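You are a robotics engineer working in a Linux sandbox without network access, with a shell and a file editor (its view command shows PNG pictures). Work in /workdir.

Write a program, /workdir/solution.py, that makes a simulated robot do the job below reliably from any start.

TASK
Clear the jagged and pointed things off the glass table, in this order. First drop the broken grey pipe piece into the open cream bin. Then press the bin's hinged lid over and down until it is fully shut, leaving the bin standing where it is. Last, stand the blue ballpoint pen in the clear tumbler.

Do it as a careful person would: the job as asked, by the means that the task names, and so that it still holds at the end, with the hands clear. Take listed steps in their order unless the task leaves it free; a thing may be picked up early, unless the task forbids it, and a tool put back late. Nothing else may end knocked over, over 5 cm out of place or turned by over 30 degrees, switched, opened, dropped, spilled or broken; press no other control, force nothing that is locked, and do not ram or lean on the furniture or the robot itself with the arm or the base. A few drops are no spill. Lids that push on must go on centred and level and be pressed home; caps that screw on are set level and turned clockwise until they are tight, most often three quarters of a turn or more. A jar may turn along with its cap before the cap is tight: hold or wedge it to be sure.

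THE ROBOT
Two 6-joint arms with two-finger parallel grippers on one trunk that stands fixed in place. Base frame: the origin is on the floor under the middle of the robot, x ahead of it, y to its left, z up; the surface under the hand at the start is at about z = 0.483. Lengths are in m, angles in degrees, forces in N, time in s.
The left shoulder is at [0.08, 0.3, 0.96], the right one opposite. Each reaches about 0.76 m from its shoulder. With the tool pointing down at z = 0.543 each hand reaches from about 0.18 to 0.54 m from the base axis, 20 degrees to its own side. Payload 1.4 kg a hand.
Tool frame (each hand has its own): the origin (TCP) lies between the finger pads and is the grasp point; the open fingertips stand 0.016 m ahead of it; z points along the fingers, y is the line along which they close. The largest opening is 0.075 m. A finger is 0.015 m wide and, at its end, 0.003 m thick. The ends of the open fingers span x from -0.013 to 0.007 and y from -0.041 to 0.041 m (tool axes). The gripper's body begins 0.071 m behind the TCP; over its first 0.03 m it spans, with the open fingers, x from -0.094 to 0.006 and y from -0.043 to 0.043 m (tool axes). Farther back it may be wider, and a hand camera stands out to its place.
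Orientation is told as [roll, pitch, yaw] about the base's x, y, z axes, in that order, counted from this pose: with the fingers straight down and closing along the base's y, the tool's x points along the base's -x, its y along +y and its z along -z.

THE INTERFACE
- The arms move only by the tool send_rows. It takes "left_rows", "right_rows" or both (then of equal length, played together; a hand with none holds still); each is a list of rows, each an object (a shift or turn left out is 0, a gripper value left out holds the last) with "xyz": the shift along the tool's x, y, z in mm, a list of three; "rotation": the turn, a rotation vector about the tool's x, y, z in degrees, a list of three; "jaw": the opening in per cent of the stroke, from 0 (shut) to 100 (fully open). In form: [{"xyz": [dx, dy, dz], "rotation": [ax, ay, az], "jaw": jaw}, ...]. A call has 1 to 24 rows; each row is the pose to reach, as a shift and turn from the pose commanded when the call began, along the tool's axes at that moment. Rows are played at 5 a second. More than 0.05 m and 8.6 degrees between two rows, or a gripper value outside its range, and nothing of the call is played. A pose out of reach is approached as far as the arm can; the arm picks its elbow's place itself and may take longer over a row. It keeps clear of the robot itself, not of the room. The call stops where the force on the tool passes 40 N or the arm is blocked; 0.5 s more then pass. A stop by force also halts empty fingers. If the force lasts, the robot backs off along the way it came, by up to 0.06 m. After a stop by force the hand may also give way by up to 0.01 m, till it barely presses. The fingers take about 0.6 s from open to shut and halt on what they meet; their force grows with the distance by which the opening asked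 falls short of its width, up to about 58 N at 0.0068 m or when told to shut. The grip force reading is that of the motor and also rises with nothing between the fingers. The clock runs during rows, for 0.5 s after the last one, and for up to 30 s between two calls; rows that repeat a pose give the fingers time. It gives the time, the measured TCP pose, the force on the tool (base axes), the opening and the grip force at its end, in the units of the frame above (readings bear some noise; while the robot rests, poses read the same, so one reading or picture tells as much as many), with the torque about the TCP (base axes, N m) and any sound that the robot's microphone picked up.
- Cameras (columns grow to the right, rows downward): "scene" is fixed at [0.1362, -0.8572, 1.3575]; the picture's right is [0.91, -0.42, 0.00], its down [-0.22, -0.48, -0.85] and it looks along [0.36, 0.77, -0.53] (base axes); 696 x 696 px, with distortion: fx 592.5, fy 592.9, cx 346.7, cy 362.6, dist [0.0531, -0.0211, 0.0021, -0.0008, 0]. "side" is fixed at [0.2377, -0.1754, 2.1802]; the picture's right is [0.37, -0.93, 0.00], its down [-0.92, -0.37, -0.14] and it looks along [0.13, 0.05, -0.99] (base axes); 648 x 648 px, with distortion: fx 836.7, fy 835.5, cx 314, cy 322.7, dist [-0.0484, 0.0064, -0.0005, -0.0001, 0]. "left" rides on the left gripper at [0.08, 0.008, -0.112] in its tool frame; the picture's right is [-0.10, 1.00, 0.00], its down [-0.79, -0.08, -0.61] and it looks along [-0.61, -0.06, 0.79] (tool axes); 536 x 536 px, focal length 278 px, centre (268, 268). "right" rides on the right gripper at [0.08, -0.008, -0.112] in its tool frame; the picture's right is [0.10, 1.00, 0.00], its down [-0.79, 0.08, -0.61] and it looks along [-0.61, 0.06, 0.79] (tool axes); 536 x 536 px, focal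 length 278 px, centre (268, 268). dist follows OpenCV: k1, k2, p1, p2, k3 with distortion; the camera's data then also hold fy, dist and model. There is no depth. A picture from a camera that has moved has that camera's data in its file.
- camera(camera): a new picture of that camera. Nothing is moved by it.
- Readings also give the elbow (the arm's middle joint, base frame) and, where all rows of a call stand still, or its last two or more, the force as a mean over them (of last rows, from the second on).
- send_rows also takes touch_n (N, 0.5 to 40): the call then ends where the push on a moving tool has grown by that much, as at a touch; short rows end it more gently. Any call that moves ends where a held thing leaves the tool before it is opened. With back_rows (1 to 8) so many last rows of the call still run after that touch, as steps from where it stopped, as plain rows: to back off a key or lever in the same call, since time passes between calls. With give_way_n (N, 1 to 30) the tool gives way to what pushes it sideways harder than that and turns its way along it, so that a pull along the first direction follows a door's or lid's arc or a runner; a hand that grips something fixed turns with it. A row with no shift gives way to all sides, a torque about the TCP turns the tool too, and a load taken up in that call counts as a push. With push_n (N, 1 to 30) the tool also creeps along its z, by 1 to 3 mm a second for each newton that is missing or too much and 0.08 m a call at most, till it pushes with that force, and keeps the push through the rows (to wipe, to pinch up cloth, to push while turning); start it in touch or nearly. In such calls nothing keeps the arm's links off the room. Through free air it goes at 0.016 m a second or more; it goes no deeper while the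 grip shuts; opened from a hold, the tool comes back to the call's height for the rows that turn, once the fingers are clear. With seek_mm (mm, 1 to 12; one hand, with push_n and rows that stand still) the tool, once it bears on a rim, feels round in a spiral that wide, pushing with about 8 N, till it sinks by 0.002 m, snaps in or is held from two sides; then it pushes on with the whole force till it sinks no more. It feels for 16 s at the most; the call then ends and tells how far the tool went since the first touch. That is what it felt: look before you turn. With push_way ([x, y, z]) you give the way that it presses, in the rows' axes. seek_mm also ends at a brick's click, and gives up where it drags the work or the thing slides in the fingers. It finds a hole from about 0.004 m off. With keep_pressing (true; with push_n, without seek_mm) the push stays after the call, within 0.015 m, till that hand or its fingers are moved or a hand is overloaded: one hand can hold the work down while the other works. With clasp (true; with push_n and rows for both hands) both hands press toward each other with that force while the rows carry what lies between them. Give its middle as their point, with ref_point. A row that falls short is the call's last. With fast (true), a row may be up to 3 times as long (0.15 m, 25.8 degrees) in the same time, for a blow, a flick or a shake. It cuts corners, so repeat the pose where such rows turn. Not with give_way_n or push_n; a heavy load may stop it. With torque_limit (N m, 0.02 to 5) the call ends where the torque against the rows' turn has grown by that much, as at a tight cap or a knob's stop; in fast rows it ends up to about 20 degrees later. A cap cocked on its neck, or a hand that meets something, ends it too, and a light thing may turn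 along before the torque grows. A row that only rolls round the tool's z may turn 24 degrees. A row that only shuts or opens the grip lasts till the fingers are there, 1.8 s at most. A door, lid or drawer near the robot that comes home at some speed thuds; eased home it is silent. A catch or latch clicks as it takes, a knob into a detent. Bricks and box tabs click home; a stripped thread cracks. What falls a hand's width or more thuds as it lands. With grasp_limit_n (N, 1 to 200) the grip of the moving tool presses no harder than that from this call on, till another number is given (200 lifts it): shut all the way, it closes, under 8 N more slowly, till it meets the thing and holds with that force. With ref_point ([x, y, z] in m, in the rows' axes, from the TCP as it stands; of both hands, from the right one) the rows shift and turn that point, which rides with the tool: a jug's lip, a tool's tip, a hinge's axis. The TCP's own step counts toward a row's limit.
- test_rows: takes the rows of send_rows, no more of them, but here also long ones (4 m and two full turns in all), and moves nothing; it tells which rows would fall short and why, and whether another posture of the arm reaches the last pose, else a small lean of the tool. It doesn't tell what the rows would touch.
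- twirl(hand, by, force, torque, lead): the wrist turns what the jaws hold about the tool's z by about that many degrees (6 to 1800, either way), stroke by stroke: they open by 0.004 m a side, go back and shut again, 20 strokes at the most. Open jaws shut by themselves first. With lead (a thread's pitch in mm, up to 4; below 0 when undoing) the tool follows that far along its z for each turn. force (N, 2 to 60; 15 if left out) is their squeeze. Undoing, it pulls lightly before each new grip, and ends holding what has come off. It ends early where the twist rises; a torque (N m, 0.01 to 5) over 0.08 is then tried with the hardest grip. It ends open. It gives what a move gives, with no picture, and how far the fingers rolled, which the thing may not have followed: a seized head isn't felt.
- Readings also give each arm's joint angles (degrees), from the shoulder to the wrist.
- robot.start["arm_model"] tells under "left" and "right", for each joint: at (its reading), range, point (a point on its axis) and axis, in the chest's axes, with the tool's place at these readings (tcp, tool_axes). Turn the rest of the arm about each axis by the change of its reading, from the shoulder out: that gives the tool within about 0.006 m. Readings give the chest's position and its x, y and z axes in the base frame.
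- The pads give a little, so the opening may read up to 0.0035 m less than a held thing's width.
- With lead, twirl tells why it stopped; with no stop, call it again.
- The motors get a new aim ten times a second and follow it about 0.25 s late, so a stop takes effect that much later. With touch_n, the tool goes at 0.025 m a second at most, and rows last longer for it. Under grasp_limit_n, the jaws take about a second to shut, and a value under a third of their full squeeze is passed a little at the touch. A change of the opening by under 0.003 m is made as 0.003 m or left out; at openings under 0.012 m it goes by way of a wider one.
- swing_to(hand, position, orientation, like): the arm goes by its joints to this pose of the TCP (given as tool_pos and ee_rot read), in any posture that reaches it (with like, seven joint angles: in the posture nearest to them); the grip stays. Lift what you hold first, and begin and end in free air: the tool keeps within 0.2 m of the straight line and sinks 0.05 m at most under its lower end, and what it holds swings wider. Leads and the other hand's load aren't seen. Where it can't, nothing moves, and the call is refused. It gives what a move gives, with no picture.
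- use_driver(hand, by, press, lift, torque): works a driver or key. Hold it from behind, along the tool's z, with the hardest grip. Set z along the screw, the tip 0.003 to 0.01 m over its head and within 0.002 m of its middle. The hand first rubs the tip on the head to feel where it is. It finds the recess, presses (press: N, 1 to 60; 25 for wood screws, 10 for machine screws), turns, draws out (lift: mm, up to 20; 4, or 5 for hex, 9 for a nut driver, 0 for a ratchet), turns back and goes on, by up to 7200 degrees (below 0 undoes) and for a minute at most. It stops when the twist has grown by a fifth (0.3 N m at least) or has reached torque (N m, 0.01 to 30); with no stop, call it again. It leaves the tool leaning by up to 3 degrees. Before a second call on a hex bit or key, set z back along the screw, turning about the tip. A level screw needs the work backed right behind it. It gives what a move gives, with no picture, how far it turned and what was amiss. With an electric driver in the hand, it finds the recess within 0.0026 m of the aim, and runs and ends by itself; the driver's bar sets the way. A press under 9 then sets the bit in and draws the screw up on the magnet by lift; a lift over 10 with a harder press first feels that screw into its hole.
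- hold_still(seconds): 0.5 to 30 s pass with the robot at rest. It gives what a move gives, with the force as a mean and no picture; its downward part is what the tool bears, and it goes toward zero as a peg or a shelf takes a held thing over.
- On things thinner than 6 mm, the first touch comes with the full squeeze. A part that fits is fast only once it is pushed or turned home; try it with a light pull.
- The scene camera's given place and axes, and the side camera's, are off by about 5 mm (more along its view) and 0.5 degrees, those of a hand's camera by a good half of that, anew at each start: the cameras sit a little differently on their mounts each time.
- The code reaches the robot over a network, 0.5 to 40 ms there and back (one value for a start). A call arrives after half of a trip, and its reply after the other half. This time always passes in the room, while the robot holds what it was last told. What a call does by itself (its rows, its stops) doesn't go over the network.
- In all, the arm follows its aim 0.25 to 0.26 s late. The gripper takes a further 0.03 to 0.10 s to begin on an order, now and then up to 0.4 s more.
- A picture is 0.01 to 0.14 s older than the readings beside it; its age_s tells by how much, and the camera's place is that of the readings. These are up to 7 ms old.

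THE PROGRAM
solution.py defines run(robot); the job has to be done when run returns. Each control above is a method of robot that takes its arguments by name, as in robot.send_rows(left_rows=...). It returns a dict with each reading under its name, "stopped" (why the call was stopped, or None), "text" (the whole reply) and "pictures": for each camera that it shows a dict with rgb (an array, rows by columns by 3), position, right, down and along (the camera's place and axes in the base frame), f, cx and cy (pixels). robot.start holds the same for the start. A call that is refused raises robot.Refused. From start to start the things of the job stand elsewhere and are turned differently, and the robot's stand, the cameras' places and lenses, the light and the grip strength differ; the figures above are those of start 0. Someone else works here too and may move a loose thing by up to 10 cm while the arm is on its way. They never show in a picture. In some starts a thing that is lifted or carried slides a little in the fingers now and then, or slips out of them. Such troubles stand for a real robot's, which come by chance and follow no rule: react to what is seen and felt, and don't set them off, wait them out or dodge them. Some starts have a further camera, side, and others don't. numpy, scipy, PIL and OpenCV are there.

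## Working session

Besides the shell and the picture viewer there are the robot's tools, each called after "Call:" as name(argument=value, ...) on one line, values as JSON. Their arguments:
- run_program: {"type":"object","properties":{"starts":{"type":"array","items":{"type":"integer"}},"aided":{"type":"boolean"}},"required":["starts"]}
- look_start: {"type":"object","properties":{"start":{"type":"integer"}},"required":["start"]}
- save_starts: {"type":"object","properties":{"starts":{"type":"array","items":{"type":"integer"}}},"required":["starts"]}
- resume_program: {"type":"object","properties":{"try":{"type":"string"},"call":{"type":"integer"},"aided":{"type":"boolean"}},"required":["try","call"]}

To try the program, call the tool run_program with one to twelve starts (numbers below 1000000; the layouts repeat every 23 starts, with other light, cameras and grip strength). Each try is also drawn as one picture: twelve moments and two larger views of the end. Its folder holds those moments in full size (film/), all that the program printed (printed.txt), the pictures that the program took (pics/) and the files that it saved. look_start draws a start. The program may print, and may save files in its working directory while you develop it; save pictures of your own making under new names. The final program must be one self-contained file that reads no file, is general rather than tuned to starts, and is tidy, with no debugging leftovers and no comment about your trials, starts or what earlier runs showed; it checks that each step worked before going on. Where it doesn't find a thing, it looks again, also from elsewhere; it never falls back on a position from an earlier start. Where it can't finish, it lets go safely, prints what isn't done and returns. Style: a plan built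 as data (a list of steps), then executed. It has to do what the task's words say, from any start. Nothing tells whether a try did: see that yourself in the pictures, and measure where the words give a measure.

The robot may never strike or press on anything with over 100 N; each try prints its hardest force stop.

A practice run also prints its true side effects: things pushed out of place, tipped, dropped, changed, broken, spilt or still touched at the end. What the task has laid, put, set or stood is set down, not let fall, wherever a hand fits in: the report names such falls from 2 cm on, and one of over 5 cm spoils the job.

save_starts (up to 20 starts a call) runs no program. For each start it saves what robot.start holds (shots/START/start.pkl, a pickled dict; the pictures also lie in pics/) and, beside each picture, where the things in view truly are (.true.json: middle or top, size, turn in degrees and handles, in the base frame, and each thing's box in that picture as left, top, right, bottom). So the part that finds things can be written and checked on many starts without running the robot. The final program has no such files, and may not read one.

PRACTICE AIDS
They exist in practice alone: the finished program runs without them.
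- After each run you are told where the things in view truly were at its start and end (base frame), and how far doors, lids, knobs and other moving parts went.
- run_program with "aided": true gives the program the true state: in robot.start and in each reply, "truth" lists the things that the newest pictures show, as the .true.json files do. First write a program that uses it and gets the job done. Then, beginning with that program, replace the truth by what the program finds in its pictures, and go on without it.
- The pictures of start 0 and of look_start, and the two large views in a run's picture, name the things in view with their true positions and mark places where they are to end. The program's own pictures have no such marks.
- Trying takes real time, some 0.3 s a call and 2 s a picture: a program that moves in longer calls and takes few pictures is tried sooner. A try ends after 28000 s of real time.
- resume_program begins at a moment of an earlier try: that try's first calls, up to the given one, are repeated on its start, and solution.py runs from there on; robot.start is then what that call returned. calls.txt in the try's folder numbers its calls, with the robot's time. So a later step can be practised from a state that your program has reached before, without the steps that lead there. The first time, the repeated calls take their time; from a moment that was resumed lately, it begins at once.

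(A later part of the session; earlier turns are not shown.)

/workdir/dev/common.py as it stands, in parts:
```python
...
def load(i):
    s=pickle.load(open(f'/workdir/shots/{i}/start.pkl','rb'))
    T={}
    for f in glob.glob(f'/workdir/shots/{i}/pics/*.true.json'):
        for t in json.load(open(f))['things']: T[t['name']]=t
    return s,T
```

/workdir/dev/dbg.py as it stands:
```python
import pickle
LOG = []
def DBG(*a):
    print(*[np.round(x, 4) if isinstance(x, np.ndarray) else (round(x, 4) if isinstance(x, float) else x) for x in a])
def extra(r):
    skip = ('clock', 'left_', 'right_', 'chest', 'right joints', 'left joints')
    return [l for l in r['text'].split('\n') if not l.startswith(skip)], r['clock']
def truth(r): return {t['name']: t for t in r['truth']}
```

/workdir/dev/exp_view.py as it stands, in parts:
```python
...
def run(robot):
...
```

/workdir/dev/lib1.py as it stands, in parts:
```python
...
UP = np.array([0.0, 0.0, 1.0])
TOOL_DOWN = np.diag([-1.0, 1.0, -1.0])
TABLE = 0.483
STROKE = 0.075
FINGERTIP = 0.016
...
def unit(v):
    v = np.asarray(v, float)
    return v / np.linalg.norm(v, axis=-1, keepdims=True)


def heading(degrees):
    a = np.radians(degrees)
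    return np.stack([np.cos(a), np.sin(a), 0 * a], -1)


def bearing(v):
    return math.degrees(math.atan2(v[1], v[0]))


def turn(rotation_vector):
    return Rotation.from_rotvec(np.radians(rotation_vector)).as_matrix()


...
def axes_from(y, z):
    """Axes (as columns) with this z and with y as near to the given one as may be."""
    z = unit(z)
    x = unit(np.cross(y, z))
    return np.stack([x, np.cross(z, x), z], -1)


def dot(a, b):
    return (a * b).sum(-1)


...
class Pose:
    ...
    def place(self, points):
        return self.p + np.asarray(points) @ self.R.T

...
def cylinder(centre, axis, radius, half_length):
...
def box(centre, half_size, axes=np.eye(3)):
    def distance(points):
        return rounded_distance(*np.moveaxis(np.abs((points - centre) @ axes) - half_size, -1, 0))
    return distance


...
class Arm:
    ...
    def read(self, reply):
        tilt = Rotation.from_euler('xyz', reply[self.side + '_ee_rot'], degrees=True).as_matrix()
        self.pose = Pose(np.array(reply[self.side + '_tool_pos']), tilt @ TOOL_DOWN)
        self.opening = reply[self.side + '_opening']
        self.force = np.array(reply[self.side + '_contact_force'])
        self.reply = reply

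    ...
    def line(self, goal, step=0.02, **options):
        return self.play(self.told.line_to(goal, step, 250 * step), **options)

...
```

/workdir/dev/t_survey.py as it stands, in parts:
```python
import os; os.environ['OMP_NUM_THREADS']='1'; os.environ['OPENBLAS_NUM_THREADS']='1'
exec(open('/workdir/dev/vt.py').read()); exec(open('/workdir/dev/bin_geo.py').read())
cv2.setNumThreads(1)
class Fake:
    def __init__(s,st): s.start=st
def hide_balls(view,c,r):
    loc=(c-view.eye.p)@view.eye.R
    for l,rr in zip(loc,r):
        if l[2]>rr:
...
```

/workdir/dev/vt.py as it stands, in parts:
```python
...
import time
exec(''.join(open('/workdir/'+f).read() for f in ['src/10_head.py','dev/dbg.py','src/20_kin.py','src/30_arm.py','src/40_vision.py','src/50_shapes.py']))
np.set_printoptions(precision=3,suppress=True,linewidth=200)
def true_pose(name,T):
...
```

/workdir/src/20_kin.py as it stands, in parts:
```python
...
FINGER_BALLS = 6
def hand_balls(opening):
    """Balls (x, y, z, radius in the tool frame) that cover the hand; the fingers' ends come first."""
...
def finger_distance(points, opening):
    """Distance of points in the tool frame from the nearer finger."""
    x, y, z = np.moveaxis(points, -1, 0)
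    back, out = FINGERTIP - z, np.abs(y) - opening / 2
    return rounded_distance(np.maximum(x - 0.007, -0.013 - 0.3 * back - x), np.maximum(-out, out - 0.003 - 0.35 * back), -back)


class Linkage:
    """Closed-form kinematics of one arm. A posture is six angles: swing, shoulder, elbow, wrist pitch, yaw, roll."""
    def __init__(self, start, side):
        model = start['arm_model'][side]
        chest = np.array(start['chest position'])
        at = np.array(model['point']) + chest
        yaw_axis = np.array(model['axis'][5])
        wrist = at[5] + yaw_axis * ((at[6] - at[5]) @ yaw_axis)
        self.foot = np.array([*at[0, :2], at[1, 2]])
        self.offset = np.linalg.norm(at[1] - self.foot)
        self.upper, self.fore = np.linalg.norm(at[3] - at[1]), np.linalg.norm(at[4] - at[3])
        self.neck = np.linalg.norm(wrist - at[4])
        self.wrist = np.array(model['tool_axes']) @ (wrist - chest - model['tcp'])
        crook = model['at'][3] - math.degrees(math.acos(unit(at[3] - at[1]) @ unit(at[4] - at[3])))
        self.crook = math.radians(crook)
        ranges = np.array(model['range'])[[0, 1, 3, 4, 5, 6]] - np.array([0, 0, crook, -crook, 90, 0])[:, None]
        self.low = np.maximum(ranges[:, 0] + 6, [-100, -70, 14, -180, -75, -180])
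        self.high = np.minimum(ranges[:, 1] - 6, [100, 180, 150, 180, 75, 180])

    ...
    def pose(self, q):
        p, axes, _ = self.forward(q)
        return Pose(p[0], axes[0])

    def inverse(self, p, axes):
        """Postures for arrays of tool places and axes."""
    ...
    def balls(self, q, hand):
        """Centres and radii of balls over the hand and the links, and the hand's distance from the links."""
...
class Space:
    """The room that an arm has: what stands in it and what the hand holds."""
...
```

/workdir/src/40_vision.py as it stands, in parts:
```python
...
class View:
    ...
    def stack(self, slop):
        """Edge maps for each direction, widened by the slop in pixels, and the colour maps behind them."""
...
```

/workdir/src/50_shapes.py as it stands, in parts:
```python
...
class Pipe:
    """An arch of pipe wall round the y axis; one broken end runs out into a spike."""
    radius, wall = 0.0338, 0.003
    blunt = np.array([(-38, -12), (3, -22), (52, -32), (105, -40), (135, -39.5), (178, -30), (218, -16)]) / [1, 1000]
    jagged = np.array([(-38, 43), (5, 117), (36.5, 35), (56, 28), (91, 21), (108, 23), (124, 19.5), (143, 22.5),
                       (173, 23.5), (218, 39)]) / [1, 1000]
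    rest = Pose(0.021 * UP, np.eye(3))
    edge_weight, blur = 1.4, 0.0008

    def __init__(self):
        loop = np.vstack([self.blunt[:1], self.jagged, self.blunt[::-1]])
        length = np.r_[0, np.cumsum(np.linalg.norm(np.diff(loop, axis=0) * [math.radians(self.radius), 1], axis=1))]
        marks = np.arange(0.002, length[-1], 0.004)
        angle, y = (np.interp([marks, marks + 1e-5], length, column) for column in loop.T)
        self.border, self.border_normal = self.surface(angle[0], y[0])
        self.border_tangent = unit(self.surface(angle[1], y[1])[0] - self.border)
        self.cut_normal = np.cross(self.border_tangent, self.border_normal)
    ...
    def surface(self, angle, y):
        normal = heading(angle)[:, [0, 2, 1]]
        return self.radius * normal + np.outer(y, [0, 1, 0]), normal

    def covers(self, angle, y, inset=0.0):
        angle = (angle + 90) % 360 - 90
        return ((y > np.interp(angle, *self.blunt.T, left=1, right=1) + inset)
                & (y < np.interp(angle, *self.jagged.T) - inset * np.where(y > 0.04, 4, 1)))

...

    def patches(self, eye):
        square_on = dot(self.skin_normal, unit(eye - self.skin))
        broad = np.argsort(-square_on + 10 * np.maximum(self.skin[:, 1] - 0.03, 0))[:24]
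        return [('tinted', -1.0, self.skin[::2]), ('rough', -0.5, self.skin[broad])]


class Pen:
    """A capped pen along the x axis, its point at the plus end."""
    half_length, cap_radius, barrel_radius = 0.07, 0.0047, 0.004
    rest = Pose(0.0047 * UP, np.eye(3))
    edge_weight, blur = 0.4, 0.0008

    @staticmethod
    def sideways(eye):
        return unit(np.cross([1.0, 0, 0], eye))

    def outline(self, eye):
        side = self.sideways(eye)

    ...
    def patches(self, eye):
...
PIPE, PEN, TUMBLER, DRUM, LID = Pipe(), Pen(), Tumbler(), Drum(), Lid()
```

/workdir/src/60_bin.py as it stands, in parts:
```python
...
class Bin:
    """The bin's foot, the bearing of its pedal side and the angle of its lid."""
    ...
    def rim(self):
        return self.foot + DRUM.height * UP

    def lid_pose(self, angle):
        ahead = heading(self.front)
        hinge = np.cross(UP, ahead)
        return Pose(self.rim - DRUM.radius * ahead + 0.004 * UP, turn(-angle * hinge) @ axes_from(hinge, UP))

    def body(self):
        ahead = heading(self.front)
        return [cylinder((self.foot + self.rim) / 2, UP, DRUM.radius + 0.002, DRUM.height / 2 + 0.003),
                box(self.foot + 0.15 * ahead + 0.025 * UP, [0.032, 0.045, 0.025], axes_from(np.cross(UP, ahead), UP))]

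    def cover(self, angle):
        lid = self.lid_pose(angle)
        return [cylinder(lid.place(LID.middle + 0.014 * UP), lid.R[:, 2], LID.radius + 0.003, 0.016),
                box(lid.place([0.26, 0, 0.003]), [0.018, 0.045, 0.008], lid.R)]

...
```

```bash
cd /workdir; cat > src/70_plans.py <<'EOF'
# ---------------------------------------------------------------- choosing tool poses
# Each chooser tries a family of tracks and gives the best one as (merit, ...). A merit below zero can't be run.

NEARBY = 0.10
SURROUNDINGS = [box([-0.05, -0.8, 0.3], [0.25, 0.45, 0.35]), box([0.6, -1.0, 0.3], [0.6, 0.5, 0.3]),
                box([0.5, 0.77, 0.3], [0.6, 0.5, 0.32]), box([1.18, 0, 0.3], [0.5, 0.8, 0.45])]


@dataclass
class Grasp:
    """The tool's pose in the thing's frame, and the opening that it comes with."""
    tool: Pose
    opening: float


def combinations(*values):
    return (g.ravel() for g in np.meshgrid(*values))


def tracks(p, axes, *shifts):
    """Tracks that keep their axes and visit each place shifted by each of the shifts."""
    return np.stack([p + s for s in shifts], 1), np.repeat(axes[:, None], len(shifts), 1)


def merits(ease, liking):
    return np.where(ease > 0.002, ease + liking - np.max(liking) + 0.05, ease - 0.002)


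def pick_axes(closing, lean):
    """Tool axes that point down as nearly as the closing line lets them, then lean about that line."""
    z = unit(closing * closing[:, 2:] - UP)
    return axes_from(closing, z) @ turn(np.outer(lean, [0, 1, 0]))


def pick_ease(room, p, axes, opening):
    z = axes[:, :, 2]
    space = replace(room, hand=hand_balls(opening), free_of_table=range(FINGER_BALLS))
    return space.ease(*tracks(p, axes, -NEARBY * z, -0.5 * NEARBY * z, 0, 0.06 * UP))


def pipe_grasp(room, pipe):
    """A pinch on the pipe's wall, or else a grip across its width."""
    options = []
    skin = np.vstack([PIPE.border, PIPE.skin])
    for opening, reach in ((0.04, PIPE.radius - PIPE.wall / 2), (STROKE, 0.0)):
        angle, y, flip, lean = combinations(np.arange(-20.0, 201, 10), [0, 0.01, 0.052, 0.06, 0.068], [-1, 1],
                                            [-35, -25, -15, 0, 15, 25, 35])
        outward = PIPE.surface(angle, y)[1]
        closing = outward @ pipe.R.T * flip[:, None]
        able = PIPE.covers(angle, y, 0.004) & (np.abs(closing[:, 2]) < 0.4)
        able &= (reach > 0) | PIPE.covers(angle + 180, y, 0.004)
        if not able.any():
            continue
        axes = pick_axes(closing[able], lean[able])
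        p = pipe.place(reach * outward + np.outer(y, [0, 1, 0]))[able]
        lowest = p[:, 2] + FINGERTIP * axes[:, 2, 2] - 0.01 * np.abs(axes[:, 2, 0]) - opening / 2 * np.abs(axes[:, 2, 1])
        p -= axes[:, :, 2] * np.maximum(TABLE + 0.005 - lowest, 0)[:, None]
        local = (pipe.place(skin) - p[:, None]) @ axes
        play = np.min([finger_distance(local + back * UP, opening).min(1) for back in (0, 0.015, 0.03, 0.05)], 0)
        liking = np.minimum(play, 0.012) - 0.0001 * np.abs(lean[able]) - 0.01 * np.abs(axes[:, 2, 1]) - 0.05 * y[able]
        ease = np.where(play > 0.002, pick_ease(room, p, axes, opening), -1)
        merit = np.where(ease > 0.002, ease + liking + 0.02, ease - 0.002)
        k = np.argmax(merit)
        options.append((merit[k], Grasp(pipe.inverse() @ Pose(p[k], axes[k]), opening)))
    return max(options, key=lambda o: o[0], default=(-1, None))


def drop_pose(room, bin_, held):
    """A tool pose that has the pipe, held so, over the middle of the bin's mouth."""
    toward, tilt, spin = combinations(np.arange(0, 360, 45.0), [0, 15, 30, 45], np.arange(0, 360, 20.0))
    axes = turn(np.cross(heading(toward), UP) * tilt[:, None]) @ turn(np.outer(spin, UP)) @ TOOL_DOWN
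    lowest = (held.place(PIPE.balls[:, :3]) @ axes[:, 2].T - PIPE.balls[:, 3:]).min(0)
    p = bin_.rim - axes @ held.place([0.008, 0.03, 0])
    p[:, 2] = bin_.rim[2] + 0.03 - lowest
    ease = room.ease(*tracks(p, axes, 0))
    merit = np.where(ease > 0.002, ease + 0.01 - 0.0002 * tilt, ease - 0.002)
    k = np.argmax(merit)
    return merit[k], Pose(p[k], axes[k])


def lid_stroke(room, bin_, first, last):
    """Poses in which the shut fingertips ride on the lid's top from one angle to the other."""
    out, aside, dip, skew, share, roll = combinations([0.15, 0.18, 0.21], [-0.05, 0, 0.05], [25, 35, 50, 70],
                                                      np.arange(0, 360, 15.0), [0, 0.5, 1], np.arange(-90, 91, 30))
    middle = (first + last) / 2
    lid = bin_.lid_pose(middle)
    pointing = (heading(skew) * np.cos(np.radians(dip))[:, None] - np.outer(np.sin(np.radians(dip)), UP)) @ lid.R.T

    def poses(angle, k):
        tip = bin_.lid_pose(angle).place(np.c_[out[k], aside[k], np.full(len(k), LID.crown)])
        z = dot(turn(np.outer(share[k] * (middle - angle), lid.R[:, 1])), pointing[k, None])
        return tip - FINGERTIP * z, axes_from(np.cross(UP, tip - room.linkage.foot), z) @ turn(np.outer(roll[k], UP))

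    able, ease = np.arange(len(out)), np.ones(len(out))
    for angle in np.linspace(first, last, 5):
        space = replace(room, solids=room.solids + bin_.body() + bin_.cover(angle), hand=hand_balls(0)[FINGER_BALLS + 2:])
        ease = np.minimum(ease, space.ease(*tracks(*poses(angle, able), 0)))
        able, ease = able[ease > 0.002], ease[ease > 0.002]
        if not len(able):
            return -1, None
    merit = ease + 0.0001 * dip[able] + 0.05 * out[able] - 0.05 * np.abs(aside[able])
    best = able[[np.argmax(merit)]]
    return merit.max(), [Pose(*(a[0] for a in poses(angle, best))) for angle in np.linspace(first, last, int(first - last) // 2 + 2)]


def insertion(room, tumbler, held):
    """Tool poses that look at the tumbler, enter it, stand the pen, held so, in it, and back away."""
    down = -np.sign(held.inverse().p[0])
    toward, lean, spin = combinations(np.arange(0, 360, 15.0), [0, 8, 16, 24], np.arange(-60, 61, 20.0))
    sine, cosine = (f(np.radians(lean))[:, None] for f in (np.sin, np.cos))
    shaft = heading(toward) * sine + UP * cosine
    upright = axes_from(np.cross(UP, heading(toward)), shaft) @ turn(np.outer(spin, UP))
    in_tool = axes_from(np.cross(-down * held.R[:, 0], -UP), -down * held.R[:, 0])
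    axes = upright @ in_tool.T
    depth = TUMBLER.height - TUMBLER.floor
    tip = tumbler.p + (TUMBLER.floor + 0.005) * UP - 0.45 * depth * sine / cosine * heading(toward)
    p = tip - axes @ held.place([down * PEN.half_length, 0, 0])
    entry = tumbler.p + (TUMBLER.height + 0.025) * UP - tip
    aside = 0.07 * unit(-axes[:, :, 2] * [1, 1, 0] + 1e-6) * np.clip(-2 * axes[:, 2:, 0], -1, 1) * -1
    track, track_axes = tracks(p, axes, entry + aside, entry, 0, 0.08 * UP - 0.03 * axes[:, :, 2])
    space = replace(room, solids=room.solids + [TUMBLER.solid(tumbler)], hand=hand_balls(0.03)[4:])
    ease = space.ease(track, track_axes)
    merit = np.where(ease > 0.002, ease + 0.01 - 0.0003 * lean - 0.00003 * np.abs(spin), ease - 0.002)
    k = np.argmax(merit)
    return merit[k], [Pose(place, axes[k]) for place in track[k]]


def pen_grasp(room, pen, tumbler):
    """A grip near one end of the pen, the cap's for choice, from which the other end can be stood in the tumbler."""
    end, flip, lean = combinations([-1, 1], [-1, 1], [-35, -25, -15, 0, 15, 25, 35])
    axes = pick_axes(np.outer(flip, pen.R[:, 1]), lean)
    p = pen.place(np.outer(np.where(end < 0, -0.046, 0.04), [1, 0, 0])) - axes @ [-0.003, 0, FINGERTIP - 0.003]
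    ease = pick_ease(replace(room, solids=room.solids + [TUMBLER.solid(tumbler)]), p, axes, 0.04)
    options = [(-1, None)]
    for k in np.flatnonzero(ease > 0.002):
        tool = pen.inverse() @ Pose(p[k], axes[k])
        standing = insertion(room, tumbler, tool.inverse())[0]
        if standing > 0:
            merit = min(ease[k], 0.02) + min(standing, 0.025) + 0.008 * (end[k] < 0) - 0.0001 * abs(lean[k])
            options.append((merit, Grasp(tool, 0.04)))
            DBG2(end[k], flip[k], lean[k], ease[k], standing)
    return max(options, key=lambda o: o[0])


EOF
python - <<'EOF'
p='/workdir/src/50_shapes.py'; s=open(p).read()
s=s.replace("""    rest = Pose(0.021 * UP, np.eye(3))
    edge_weight, blur = 1.4, 0.0008
""","""    balls = np.array([(0, -0.008, 0.003, 0.044), (0, 0.015, 0, 0.044), (0.031, 0.06, 0, 0.022), (0.033, 0.097, 0.002, 0.02)])
    rest = Pose(0.021 * UP, np.eye(3))
    edge_weight, blur = 1.4, 0.0008
""")
s=s.replace("""    rest = Pose(0.0047 * UP, np.eye(3))
""","""    balls = np.array([(x, 0, 0, 0.01) for x in np.linspace(-0.062, 0.062, 7)])
    rest = Pose(0.0047 * UP, np.eye(3))
""")
s=s.replace("""    def patches(self, eye):
        return []
""","""    def patches(self, eye):
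        return []

    def solid(self, pose):
        return cylinder(pose.p + self.height / 2 * UP, UP, self.radius, self.height / 2)
""")
open(p,'w').write(s)
p='/workdir/dev/vt.py'; s=open(p).read()
s=s.replace("'src/50_shapes.py']","'src/50_shapes.py','src/60_bin.py','src/70_plans.py']")
s+='''
class Fake:
    def __init__(s,st): s.start=st
def DBG2(*a): pass
'''
open(p,'w').write(s)
EOF
cat > /tmp/t6.py <<'EOF'
exec(open('/workdir/dev/vt.py').read())
for i in range(23):
    s,T=load(i); tp=true_pose('bin',T); b=Bin(tp.p,bearing(tp.R[:,0]))
    pipe,pen,tum=(true_pose(n,T) for n in ('pipe','pen','tum'))
    t=time.time(); print(i,'pipe',pipe.p[:2],'%.0f'%bearing(pipe.R[:,0]),'pen',pen.p[:2],'%.0f'%bearing(pen.R[:,0]),'tum',tum.p[:2])
    for side in ('left','right'):
        L=Linkage(s,side); line=f'   {side:5s}'
        room=Space(L,SURROUNDINGS+b.body()+b.cover(94)+[TUMBLER.solid(tum)],hand_balls(0.04))
        m,g=pipe_grasp(room,pipe); line+=f' pipe {m:.3f}'
        if m>0:
            w=pipe@g.tool; held=g.tool.inverse(); load_=np.c_[held.place(PIPE.balls[:,:3]),PIPE.balls[:,3]]
            d=drop_pose(replace(room,hand=np.vstack([hand_balls(0.075),load_])),b,held)
            line+=f' o{g.opening} y{g.tool.p[1]:.3f} lean{np.degrees(np.arcsin(w.R[2,0])):.0f} drop {d[0]:.3f}'
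        r0=Space(L,SURROUNDINGS,None)
        line+=' | lid %.3f %.3f %.3f'%(lid_stroke(r0,b,106,50)[0],lid_stroke(r0,b,60,0)[0],lid_stroke(r0,b,15,0)[0])
        room=Space(L,SURROUNDINGS+b.body()+b.cover(0),hand_balls(0.04))
        m,g=pen_grasp(room,pen,tum); line+=f' | pen {m:.3f}'
        if m>0:
            w=pen@g.tool; mi,tr=insertion(room,tum,g.tool.inverse()); pp=tr[2]@g.tool.inverse()
            line+=f' x{g.tool.p[0]:.3f} lean{np.degrees(np.arcsin(w.R[2,0])):.0f} tipdir{g.tool.inverse().R[:,0]} ins {mi:.3f} penlean {np.degrees(np.arccos(abs(pp.R[2,0]))):.0f} z{tr[2].R[:,2]}'
        print(line,'%.1f'%(time.time()-t))
EOF
python /tmp/t6.py
```

```text
0 pipe [ 0.265 -0.195] -170 pen [0.472 0.025] -113 tum [0.372 0.001]
   left  pipe 0.038 o0.075 y-0.005 lean-34 drop -0.030 | lid 0.043 0.032 0.033 | pen -1.000 0.3
   right pipe 0.057 o0.04 y0.068 lean0 drop 0.034 | lid 0.028 0.044 0.048 | pen -1.000 0.8
1 pipe [ 0.319 -0.16 ] 172 pen [0.311 0.13 ] 172 tum [0.259 0.038]
   left  pipe 0.045 o0.075 y-0.002 lean-35 drop -0.030 | lid -1.000 -1.000 0.042 | pen 0.049 x-0.046 lean15 tipdir[ 0.966 -0.     0.259] ins 0.023 penlean 0 z[-0.25  -0.933 -0.259] 0.1
   right pipe 0.059 o0.04 y0.068 lean0 drop 0.034 | lid 0.042 0.045 0.048 | pen -1.000 0.8
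2 pipe [ 0.333 -0.25 ] 132 pen [0.452 0.112] 96 tum [0.248 0.113]
   left  pipe -0.030 | lid -1.000 -1.000 0.042 | pen -1.000 0.1
   right pipe 0.040 o0.04 y0.060 lean0 drop 0.034 | lid 0.042 0.045 0.048 | pen -1.000 0.8
3 pipe [ 0.288 -0.157] 98 pen [0.406 0.035] 59 tum [ 0.279 -0.003]
   left  pipe 0.043 o0.075 y0.012 lean-15 drop -0.030 | lid -1.000 -1.000 0.042 | pen 0.043 x0.040 lean15 tipdir[-0.966  0.    -0.259] ins 0.025 penlean 0 z[-0.168 -0.951 -0.259] 0.1
   right pipe 0.057 o0.04 y0.068 lean0 drop 0.034 | lid 0.042 0.045 0.048 | pen -1.000 0.8
4 pipe [ 0.274 -0.161] -73 pen [0.392 0.004] -47 tum [0.285 0.132]
   left  pipe 0.049 o0.075 y0.000 lean0 drop -0.030 | lid -1.000 -1.000 0.042 | pen -1.000 0.1
   right pipe 0.056 o0.04 y0.052 lean-15 drop 0.034 | lid 0.042 0.045 0.048 | pen -1.000 0.7
5 pipe [ 0.298 -0.153] 105 pen [ 0.408 -0.016] -114 tum [0.291 0.007]
   left  pipe 0.046 o0.04 y0.068 lean0 drop -0.030 | lid -1.000 -1.000 0.042 | pen 0.051 x-0.046 lean15 tipdir[0.966 0.    0.259] ins 0.025 penlean 0 z[-0.168 -0.951 -0.259] 0.2
   right pipe 0.057 o0.04 y0.068 lean0 drop 0.034 | lid 0.040 0.045 0.048 | pen 0.022 x0.050 lean-35 tipdir[ 0.819  0.    -0.574] ins 0.007 penlean 16 z[-0.111  0.892 -0.438] 0.8
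6 pipe [ 0.314 -0.226] 77 pen [ 0.405 -0.03 ] -177 tum [0.28  0.057]
   left  pipe 0.044 o0.04 y0.057 lean-14 drop -0.030 | lid -1.000 -1.000 0.042 | pen 0.033 x0.048 lean-25 tipdir[ 0.906  0.    -0.423] ins 0.036 penlean nan z[-0.52  -0.742 -0.423] 0.1
   right pipe 0.059 o0.04 y0.068 lean0 drop 0.034 | lid 0.040 0.045 0.048 | pen -1.000 0.7
7 pipe [ 0.336 -0.23 ] 143 pen [0.432 0.144] -169 tum [ 0.351 -0.002]
   left  pipe -0.008 | lid 0.045 0.031 0.030 | pen 0.042 x0.048 lean-25 tipdir[ 0.906  0.    -0.423] ins 0.033 penlean nan z[-0.453 -0.785 -0.423] 0.3
   right pipe 0.048 o0.04 y0.065 lean15 drop 0.034 | lid 0.037 0.044 0.048 | pen -1.000 0.8
8 pipe [ 0.314 -0.06 ] 135 pen [ 0.477 -0.044] -59 tum [0.331 0.091]
   left  pipe 0.056 o0.04 y0.059 lean-15 drop -0.030 | lid -1.000 -1.000 0.042 | pen -1.000 0.1
   right pipe 0.059 o0.04 y0.068 lean0 drop 0.034 | lid 0.040 0.045 0.048 | pen -1.000 0.7
9 pipe [ 0.367 -0.119] 96 pen [0.437 0.046] -93 tum [0.36  0.008]
   left  pipe 0.044 o0.04 y0.060 lean0 drop 0.011 | lid -1.000 -1.000 0.042 | pen 0.051 x-0.046 lean15 tipdir[0.966 0.    0.259] ins 0.030 penlean 0 z[-0.    -0.966 -0.259] 0.1
   right pipe 0.054 o0.04 y0.060 lean-14 drop 0.034 | lid 0.042 0.045 0.048 | pen -1.000 0.8
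10 pipe [ 0.29 -0.18] 133 pen [ 0.413 -0.023] 33 tum [0.273 0.077]
   left  pipe 0.047 o0.075 y-0.006 lean-23 drop -0.030 | lid -1.000 -1.000 0.042 | pen 0.050 x-0.054 lean-25 tipdir[-0.906  0.     0.423] ins 0.026 penlean nan z[-0.641 -0.641 -0.423] 0.2
   right pipe 0.059 o0.04 y0.068 lean0 drop 0.034 | lid 0.042 0.045 0.048 | pen -1.000 0.8
11 pipe [ 0.325 -0.067] 131 pen [0.44  0.088] 137 tum [0.312 0.103]
   left  pipe 0.057 o0.04 y0.059 lean-15 drop -0.005 | lid -1.000 -1.000 0.042 | pen -1.000 0.1
   right pipe 0.059 o0.04 y0.068 lean0 drop 0.034 | lid 0.042 0.045 0.048 | pen -1.000 0.8
12 pipe [ 0.351 -0.198] 12 pen [0.474 0.017] -111 tum [0.259 0.018]
   left  pipe 0.046 o0.04 y0.059 lean-34 drop -0.030 | lid 0.044 -1.000 -1.000 | pen -1.000 0.3
   right pipe 0.059 o0.04 y0.060 lean0 drop 0.034 | lid 0.042 0.045 0.048 | pen 0.041 x0.050 lean-35 tipdir[ 0.819  0.    -0.574] ins 0.038 penlean 0 z[-0.628  0.527 -0.574] 1.0
13 pipe [ 0.283 -0.202] 171 pen [0.372 0.012] -124 tum [0.258 0.014]
   left  pipe 0.025 o0.075 y0.005 lean-34 drop -0.030 | lid -1.000 -1.000 0.042 | pen 0.050 x-0.054 lean-25 tipdir[-0.906  0.     0.423] ins 0.035 penlean 0 z[-0.583 -0.694 -0.423] 0.1
   right pipe 0.054 o0.075 y0.000 lean0 drop 0.034 | lid 0.042 0.048 0.048 | pen -1.000 0.9
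14 pipe [ 0.345 -0.209] 96 pen [0.418 0.056] -131 tum [0.253 0.053]
   left  pipe 0.044 o0.04 y0.057 lean-14 drop 0.019 | lid -1.000 -1.000 0.042 | pen 0.042 x0.048 lean-25 tipdir[ 0.906 -0.    -0.423] ins 0.036 penlean 0 z[-0.583 -0.694 -0.423] 0.2
   right pipe 0.057 o0.04 y0.061 lean-15 drop 0.034 | lid 0.042 0.045 0.048 | pen -1.000 0.8
15 pipe [ 0.309 -0.142] 113 pen [0.42  0.039] -57 tum [ 0.306 -0.012]
   left  pipe 0.037 o0.04 y0.049 lean-15 drop 0.016 | lid -1.000 -1.000 0.042 | pen 0.050 x-0.054 lean-25 tipdir[-0.906 -0.     0.423] ins 0.032 penlean nan z[-0.52  -0.742 -0.423] 0.2
   right pipe 0.053 o0.04 y0.052 lean-14 drop 0.034 | lid 0.042 0.045 0.048 | pen -1.000 0.8
16 pipe [ 0.307 -0.1  ] 166 pen [0.429 0.092] 69 tum [0.331 0.113]
   left  pipe 0.052 o0.04 y0.066 lean-35 drop -0.030 | lid -1.000 -1.000 0.042 | pen -1.000 0.1
   right pipe 0.059 o0.04 y0.068 lean0 drop 0.034 | lid 0.042 0.045 0.048 | pen -1.000 0.8
17 pipe [ 0.387 -0.053] -86 pen [0.453 0.123] -121 tum [0.321 0.137]
   left  pipe 0.050 o0.075 y-0.004 lean-25 drop -0.030 | lid -1.000 -1.000 0.042 | pen 0.034 x0.050 lean-35 tipdir[ 0.819  0.    -0.574] ins 0.024 penlean 0 z[ 0.346  0.742 -0.574] 0.2
   right pipe 0.050 o0.075 y-0.004 lean-25 drop 0.034 | lid 0.042 0.045 0.048 | pen 0.034 x0.050 lean-35 tipdir[ 0.819  0.    -0.574] ins 0.018 penlean nan z[-0.41   0.709 -0.574] 0.8
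18 pipe [ 0.336 -0.166] 90 pen [0.346 0.029] 12 tum [ 0.33  -0.062]
   left  pipe -0.002 | lid -1.000 -1.000 0.042 | pen -1.000 0.1
   right pipe 0.030 o0.04 y0.060 lean-14 drop 0.034 | lid 0.040 0.045 0.048 | pen -1.000 0.7
19 pipe [ 0.285 -0.175] -172 pen [ 0.401 -0.051] 147 tum [ 0.223 -0.012]
   left  pipe 0.018 o0.075 y0.002 lean-33 drop -0.030 | lid 0.044 0.018 0.013 | pen 0.029 x0.046 lean-15 tipdir[ 0.966 -0.    -0.259] ins 0.026 penlean 0 z[-0.683 -0.683 -0.259] 0.3
   right pipe 0.059 o0.04 y0.068 lean0 drop 0.034 | lid 0.041 0.045 0.048 | pen 0.025 x0.046 lean-15 tipdir[ 0.966 -0.    -0.259] ins 0.020 penlean 0 z[-0.408  0.875 -0.259] 0.9
20 pipe [ 0.324 -0.156] 72 pen [ 0.439 -0.016] -7 tum [0.246 0.096]
   left  pipe 0.052 o0.04 y0.068 lean-0 drop 0.019 | lid -1.000 -1.000 0.044 | pen 0.049 x-0.056 lean-35 tipdir[-0.819  0.     0.574] ins 0.036 penlean nan z[-0.579 -0.579 -0.574] 0.2
   right pipe 0.059 o0.04 y0.068 lean0 drop 0.034 | lid 0.042 0.046 0.048 | pen 0.044 x-0.056 lean-35 tipdir[-0.819  0.     0.574] ins 0.019 penlean 0 z[-0.671  0.47  -0.574] 0.7
21 pipe [ 0.331 -0.209] 116 pen [0.349 0.142] -8 tum [0.35  0.035]
   left  pipe 0.022 o0.04 y0.047 lean-14 drop 0.016 | lid -1.000 -1.000 0.042 | pen 0.036 x0.040 lean15 tipdir[-0.966  0.    -0.259] ins 0.027 penlean 0 z[-0.    -0.966 -0.259] 0.1
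   right pipe 0.059 o0.04 y0.068 lean0 drop 0.034 | lid 0.042 0.045 0.048 | pen -1.000 0.7
22 pipe [ 0.364 -0.13 ] 96 pen [0.438 0.022] -135 tum [0.243 0.082]
   left  pipe 0.056 o0.04 y0.063 lean-15 drop -0.002 | lid -1.000 -1.000 0.042 | pen 0.040 x0.048 lean-25 tipdir[ 0.906  0.    -0.423] ins 0.029 penlean nan z[-0.641 -0.641 -0.423] 0.2
   right pipe 0.059 o0.04 y0.068 lean0 drop 0.034 | lid 0.042 0.045 0.048 | pen 0.041 x0.050 lean-35 tipdir[ 0.819  0.    -0.574] ins 0.029 penlean nan z[-0.579  0.579 -0.574] 0.8/tmp/t6.py:20: RuntimeWarning: invalid value encountered in arccos
  line+=f' x{g.tool.p[0]:.3f} lean{np.degrees(np.arcsin(w.R[2,0])):.0f} tipdir{g.tool.inverse().R[:,0]} ins {mi:.3f} penlean {np.degrees(np.arccos(abs(pp.R[2,0]))):.0f} z{tr[2].R[:,2]}'
```

```bash
cd /workdir; python - <<'EOF'
p='/workdir/src/70_plans.py'; s=open(p).read()
a=s.index('def insertion'); b=s.index('def pen_grasp')
s=s[:a]+'''def lower_end(held):
    """The end of the held pen that is to go down: +1 for its point, -1 for its cap."""
    return -np.sign(held.inverse().p[0])


def insertion(room, tumbler, held):
    """Tool poses that have the pen, held so, over the tumbler, then standing in it, and one that backs away."""
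    toward, lean, spin = combinations(np.arange(0, 360, 15.0), [0, 8, 16, 24], np.arange(-60, 61, 20.0))
    slant = heading(toward) * np.tan(np.radians(lean))[:, None]
    shaft = -lower_end(held) * held.R[:, 0]
    axes = (axes_from(np.cross(UP, heading(toward)), slant + UP) @ turn(np.outer(spin, UP))
            @ axes_from(np.cross(shaft, UP), shaft).T)
    tip = tumbler.p + (TUMBLER.floor + 0.005) * UP - 0.45 * (TUMBLER.height - TUMBLER.floor) * slant
    p = tip - axes @ (held.p - PEN.half_length * shaft)
    entry = tumbler.p + (TUMBLER.height + 0.03) * UP - tip
    track, track_axes = tracks(p, axes, entry, 0, 0.06 * UP - 0.05 * axes[:, :, 2])
    space = replace(room, solids=room.solids + [TUMBLER.solid(tumbler)], hand=hand_balls(0.03)[4:])
    ease = space.ease(track, track_axes)
    merit = np.where(ease > 0.002, ease + 0.01 - 0.0003 * lean - 0.00003 * np.abs(spin), ease - 0.002)
    k = np.argmax(merit)
    return merit[k], [Pose(place, axes[k]) for place in track[k]]


'''+s[b:]
open(p,'w').write(s)
EOF
cat > /tmp/t6.py <<'EOF'
exec(open('/workdir/dev/vt.py').read())
for i in range(23):
    s,T=load(i); tp=true_pose('bin',T); b=Bin(tp.p,bearing(tp.R[:,0]))
    pipe,pen,tum=(true_pose(n,T) for n in ('pipe','pen','tum'))
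    t=time.time(); print(i,'pen',pen.p[:2],'%.0f'%bearing(pen.R[:,0]),'tum',tum.p[:2])
    for side in ('left','right'):
        L=Linkage(s,side); line=f'   {side:5s}'
        room=Space(L,SURROUNDINGS+b.body()+b.cover(0),hand_balls(0.04))
        m,g=pen_grasp(room,pen,tum); line+=f' | pen {m:.3f}'
        if m>0:
            w=pen@g.tool; mi,tr=insertion(room,tum,g.tool.inverse()); pp=tr[1]@g.tool.inverse()
            line+=f' x{g.tool.p[0]:.3f} lean{np.degrees(np.arcsin(w.R[2,0])):.0f} tipdir{g.tool.inverse().R[:,0]} ins {mi:.3f} penlean {np.degrees(np.arccos(min(1,abs(pp.R[2,0])))):.0f} z{tr[2].R[:,2]}'
            print(line,'%.1f'%(time.time()-t))
EOF
python /tmp/t6.py
```

```text
0 pen [0.472 0.025] -113 tum [0.372 0.001]
1 pen [0.311 0.13 ] 172 tum [0.259 0.038]
   left  | pen 0.053 x-0.043 lean0 tipdir[ 1. -0.  0.] ins 0.025 penlean 24 z[-0.236 -0.882 -0.407] 0.0
2 pen [0.452 0.112] 96 tum [0.248 0.113]
   left  | pen 0.015 x0.037 lean0 tipdir[-1. -0.  0.] ins 0.007 penlean 24 z[-0.236 -0.882 -0.407] 0.0
3 pen [0.406 0.035] 59 tum [ 0.279 -0.003]
   left  | pen 0.044 x0.037 lean0 tipdir[-1.  0.  0.] ins 0.024 penlean 24 z[-0.236 -0.882 -0.407] 0.1
   right | pen 0.023 x-0.052 lean-15 tipdir[-0.966  0.     0.259] ins 0.013 penlean 24 z[-0.184  0.823 -0.537] 0.1
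4 pen [0.392 0.004] -47 tum [0.285 0.132]
   right | pen 0.036 x0.037 lean0 tipdir[-1. -0.  0.] ins 0.030 penlean 16 z[-0.249  0.929 -0.276] 0.0
5 pen [ 0.408 -0.016] -114 tum [0.291 0.007]
   left  | pen 0.053 x-0.043 lean0 tipdir[1. 0. 0.] ins 0.026 penlean 24 z[-0.236 -0.882 -0.407] 0.1
   right | pen 0.041 x0.046 lean-15 tipdir[ 0.966  0.    -0.259] ins 0.024 penlean 24 z[-0.55   0.55  -0.629] 0.1
6 pen [ 0.405 -0.03 ] -177 tum [0.28  0.057]
   left  | pen 0.043 x0.046 lean-15 tipdir[ 0.966  0.    -0.259] ins 0.029 penlean 8 z[-0.582 -0.718 -0.383] 0.0
   right | pen 0.043 x0.046 lean-15 tipdir[ 0.966  0.    -0.259] ins 0.027 penlean 16 z[-0.606  0.606 -0.515] 0.1
7 pen [0.432 0.144] -169 tum [ 0.351 -0.002]
   left  | pen 0.053 x-0.043 lean0 tipdir[1. 0. 0.] ins 0.033 penlean 24 z[-0.    -0.914 -0.407] 0.0
8 pen [ 0.477 -0.044] -59 tum [0.331 0.091]
9 pen [0.437 0.046] -93 tum [0.36  0.008]
   left  | pen 0.051 x-0.046 lean15 tipdir[0.966 0.    0.259] ins 0.035 penlean 16 z[-0.    -0.857 -0.515] 0.0
10 pen [ 0.413 -0.023] 33 tum [0.273 0.077]
   left  | pen 0.050 x-0.054 lean-25 tipdir[-0.906  0.     0.423] ins 0.038 penlean 8 z[-0.593 -0.593 -0.545] 0.1
   right | pen 0.051 x-0.052 lean-15 tipdir[-0.966  0.     0.259] ins 0.028 penlean 16 z[-0.606  0.606 -0.515] 0.1
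11 pen [0.44  0.088] 137 tum [0.312 0.103]
12 pen [0.474 0.017] -111 tum [0.259 0.018]
   right | pen 0.043 x0.046 lean-15 tipdir[ 0.966  0.    -0.259] ins 0.028 penlean 8 z[-0.651  0.651 -0.391] 0.0
13 pen [0.372 0.012] -124 tum [0.258 0.014]
   left  | pen 0.053 x-0.043 lean0 tipdir[ 1. -0.  0.] ins 0.027 penlean 24 z[-0.236 -0.882 -0.407] 0.1
   right | pen 0.009 x0.043 lean0 tipdir[ 1. -0.  0.] ins 0.005 penlean 24 z[-0.457  0.791 -0.407] 0.1
14 pen [0.418 0.056] -131 tum [0.253 0.053]
   left  | pen 0.052 x-0.043 lean0 tipdir[ 1. -0.  0.] ins 0.024 penlean 24 z[-0.236 -0.882 -0.407] 0.1
   right | pen 0.043 x0.046 lean-15 tipdir[ 0.966 -0.    -0.259] ins 0.026 penlean 16 z[-0.606  0.606 -0.515] 0.1
15 pen [0.42  0.039] -57 tum [ 0.306 -0.012]
   left  | pen 0.051 x-0.052 lean-15 tipdir[-0.966 -0.     0.259] ins 0.028 penlean 16 z[-0.606 -0.606 -0.515] 0.0
16 pen [0.429 0.092] 69 tum [0.331 0.113]
   left  | pen 0.040 x-0.046 lean15 tipdir[0.966 0.    0.259] ins 0.032 penlean 24 z[ 0.614  0.506 -0.606] 0.0
   right | pen 0.034 x-0.056 lean-35 tipdir[-0.819 -0.     0.574] ins 0.037 penlean 8 z[-0.451  0.584 -0.675] 0.0
17 pen [0.453 0.123] -121 tum [0.321 0.137]
   left  | pen 0.043 x0.046 lean-15 tipdir[ 0.966  0.    -0.259] ins 0.027 penlean 16 z[ 0.429  0.742 -0.515] 0.1
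   right | pen 0.041 x0.050 lean-35 tipdir[ 0.819  0.    -0.574] ins 0.036 penlean 8 z[-0.451  0.584 -0.675] 0.1
18 pen [0.346 0.029] 12 tum [ 0.33  -0.062]
   left  | pen 0.045 x0.037 lean0 tipdir[-1. -0.  0.] ins 0.027 penlean 24 z[-0.    -0.914 -0.407] 0.0
19 pen [ 0.401 -0.051] 147 tum [ 0.223 -0.012]
   left  | pen 0.029 x0.046 lean-15 tipdir[ 0.966 -0.    -0.259] ins 0.028 penlean 8 z[-0.718 -0.582 -0.383] 0.0
   right | pen 0.039 x-0.043 lean0 tipdir[ 1. -0.  0.] ins 0.022 penlean 24 z[-0.342  0.858 -0.382] 0.1
20 pen [ 0.439 -0.016] -7 tum [0.246 0.096]
   left  | pen 0.051 x-0.052 lean-15 tipdir[-0.966  0.     0.259] ins 0.030 penlean 16 z[-0.606 -0.606 -0.515] 0.1
   right | pen 0.051 x-0.052 lean-15 tipdir[-0.966  0.     0.259] ins 0.028 penlean 16 z[-0.606  0.606 -0.515] 0.1
21 pen [0.349 0.142] -8 tum [0.35  0.035]
   left  | pen 0.039 x-0.052 lean-15 tipdir[-0.966  0.     0.259] ins 0.029 penlean 8 z[-0.46  -0.797 -0.391] 0.0
22 pen [0.438 0.022] -135 tum [0.243 0.082]
   left  | pen 0.043 x-0.052 lean-15 tipdir[-0.966 -0.     0.259] ins 0.030 penlean 16 z[-0.606 -0.606 -0.515] 0.1
   right | pen 0.043 x0.046 lean-15 tipdir[ 0.966  0.    -0.259] ins 0.026 penlean 16 z[-0.606  0.606 -0.515] 0.1
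```

```bash
cd /workdir; cat > /tmp/t7.py <<'EOF'
exec(open('/workdir/dev/vt.py').read())
for i in (0,8,11,2,4,12):
    s,T=load(i); tp=true_pose('bin',T); b=Bin(tp.p,bearing(tp.R[:,0]))
    pipe,pen,tum=(true_pose(n,T) for n in ('pipe','pen','tum'))
    print(i,'pen',pen.p[:2],'%.0f'%bearing(pen.R[:,0]),'tum',tum.p[:2])
    for side in ('left','right'):
        L=Linkage(s,side)
        room=Space(L,SURROUNDINGS+b.body()+b.cover(0),hand_balls(0.04))
        end, flip, lean, cant = combinations([-1, 1], [-1, 1], [-35, -25, -15, 0, 15, 25, 35],[-20,-10,0,10,20])
        axes = pick_axes(np.outer(flip*np.cos(np.radians(cant)), pen.R[:, 1])+np.outer(np.sin(np.radians(cant)),UP), lean)
        p = pen.place(np.outer(np.where(end < 0, -0.046, 0.04), [1, 0, 0])) - axes @ [-0.003, 0, FINGERTIP - 0.003]
        ease = pick_ease(replace(room, solids=room.solids + [TUMBLER.solid(tum)]), p, axes, 0.03)
        rows=[]
        for k in np.flatnonzero(ease>0):
            tool = pen.inverse() @ Pose(p[k], axes[k])
            rows.append((end[k],flip[k],lean[k],cant[k],round(ease[k],3),round(insertion(room,tum,tool.inverse())[0],3),L.inverse(p[k],axes[k])[0].round()))
        rows.sort(key=lambda r:-(min(r[4],0.02)+min(r[5],0.025)-0.0003*abs(r[3])))
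        print('  ',side,len(rows))
        for r in rows[:4]: print('      ',*r)
print(L.low,L.high,L.upper,L.fore,L.neck,L.wrist,L.offset,L.foot,np.degrees(L.crook), s['arm_model']['left']['range'])
EOF
python /tmp/t7.py
```

```text
0 pen [0.472 0.025] -113 tum [0.372 0.001]
   left 10
       -1 -1 0 -10 0.021 0.031 [-24.  96.  44.  29.   0. -91.]
       -1 -1 15 -10 0.017 0.035 [-18. 102.  36.  34. -16. -85.]
       -1 1 -25 10 0.011 0.037 [-24.  96.  45.  29. -25.  89.]
       -1 -1 0 -20 0.012 0.031 [-24.  92.  60.   7.   0. -91.]
   right 2
       -1 -1 -35 0 0.008 -0.103 [ 37. 107.  23.  19.  17. -25.]
       -1 -1 -35 -10 0.003 -0.103 [ 40. 103.  35.   7.   8. -28.]
8 pen [ 0.477 -0.044] -59 tum [0.331 0.091]
   left 7
       -1 1 -25 -20 0.012 0.035 [-29. 107.  22.  38. -29.  22.]
       -1 1 -35 -20 0.009 0.038 [-28.  99.  44.  12. -32.  18.]
       -1 1 -25 -10 0.005 0.035 [-33.  98.  39.  23. -19.  21.]
       -1 1 -15 0 0.002 0.027 [-37. 103.  27.  37.  -5.  21.]
   right 7
       -1 -1 0 -10 0.007 0.033 [ 42.  99.  38.  34.  -2. -79.]
       -1 -1 0 -20 0.007 0.033 [ 43.  94.  55.  11.  -4. -79.]
       -1 1 0 10 0.022 0.008 [32. 97. 43. 30. -0. 91.]
       -1 1 0 20 0.015 0.008 [32. 93. 59.  8. -0. 91.]
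11 pen [0.44  0.088] 137 tum [0.312 0.103]
   left 19
       1 -1 -15 -10 0.017 0.024 [-23.  87.  69.  13. -14.  17.]
       1 -1 -15 0 0.004 0.024 [-28.  86.  74.   6.  -4.  15.]
       1 -1 -25 -10 0.005 0.035 [-22.  86.  80.  -7. -18.  16.]
       1 -1 -15 -20 0.002 0.024 [-19.  91.  61.  22. -24.  20.]
   right 2
       -1 1 0 -20 0.011 0.01 [ 45. 102.  33.  25.   1. -92.]
       1 -1 0 20 0.008 0.011 [ 45. 102.  33.  25.   1.  88.]
2 pen [0.452 0.112] 96 tum [0.248 0.113]
   left 19
       -1 -1 0 10 0.025 0.008 [-37.  98.  39.  36.   7.  48.]
       -1 -1 0 20 0.021 0.008 [-40.  95.  51.  19.  14.  46.]
       1 1 0 0 0.008 0.007 [ -16.   89.   64.   27.    0. -112.]
       1 -1 0 0 0.004 0.008 [-26.  94.  49.  37.   0.  58.]
   right 4
       -1 1 -25 -20 0.017 0.036 [ 43.  98.  46.   5.   8. -55.]
       -1 1 -15 -20 0.017 0.028 [ 46. 101.  34.  20.  -1. -52.]
       -1 1 -25 -10 0.004 0.036 [ 41. 102.  30.  25.  15. -54.]
       1 1 -35 -20 0.004 -0.088 [ 48. 110.  20.  12.  14. -49.]
4 pen [0.392 0.004] -47 tum [0.285 0.132]
   left 15
       -1 1 0 0 0.018 -0.003 [-42.  95.  47.  38.   0.   5.]
       -1 1 0 10 0.017 -0.003 [-46.  95.  47.  38.  10.   1.]
       -1 1 0 -10 0.016 -0.003 [-38.  96.  43.  42. -10.   9.]
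       -1 1 0 20 0.016 -0.003 [-50.  97.  44.  40.  20.  -3.]
   right 32
       1 1 0 10 0.021 0.03 [32. 92. 57. 22.  2. 79.]
       1 1 0 20 0.023 0.03 [31. 90. 70.  1.  4. 78.]
       1 1 0 0 0.011 0.03 [32. 99. 37. 45.  0. 79.]
       1 1 -15 0 0.023 0.013 [ 38.  96.  43.  40. -15.  85.]
12 pen [0.474 0.017] -111 tum [0.259 0.018]
   left 27
       -1 -1 0 -10 0.027 0.027 [-25.  97.  43.  30.   1. -94.]
       -1 1 -25 10 0.022 0.038 [-25.  96.  44.  28. -24.  86.]
       -1 1 -15 10 0.027 0.03 [-29.  96.  44.  28. -13.  82.]
       -1 -1 0 -20 0.022 0.027 [-25.  93.  59.   8.   1. -94.]
   right 15
       1 -1 -35 0 0.03 0.04 [ 30.  93.  61.  -2.  21. -34.]
       1 -1 -25 0 0.029 0.037 [ 32.  94.  50.  15.  15. -34.]
       1 -1 -15 0 0.024 0.028 [ 35. 100.  32.  35.   8. -34.]
       1 -1 -35 -10 0.023 0.04 [ 33.  92.  68. -14.  13. -35.]
[-100.     -70.      14.     -68.253  -75.    -112.   ] [100.    112.    150.     95.747  75.    112.   ] 0.26403787607083945 0.2522120338128219 0.07401445438005817 [-0.044 -0.    -0.166] 0.020000000000000004 [ 0.06 -0.3   0.96] 13.747489004930259 [[-148.0, 173.0], [-88.0, 118.0], [0.0, 0.0], [2.0, 175.0], [-88.0, 88.0], [2.0, 178.0], [-118.0, 118.0]]
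```

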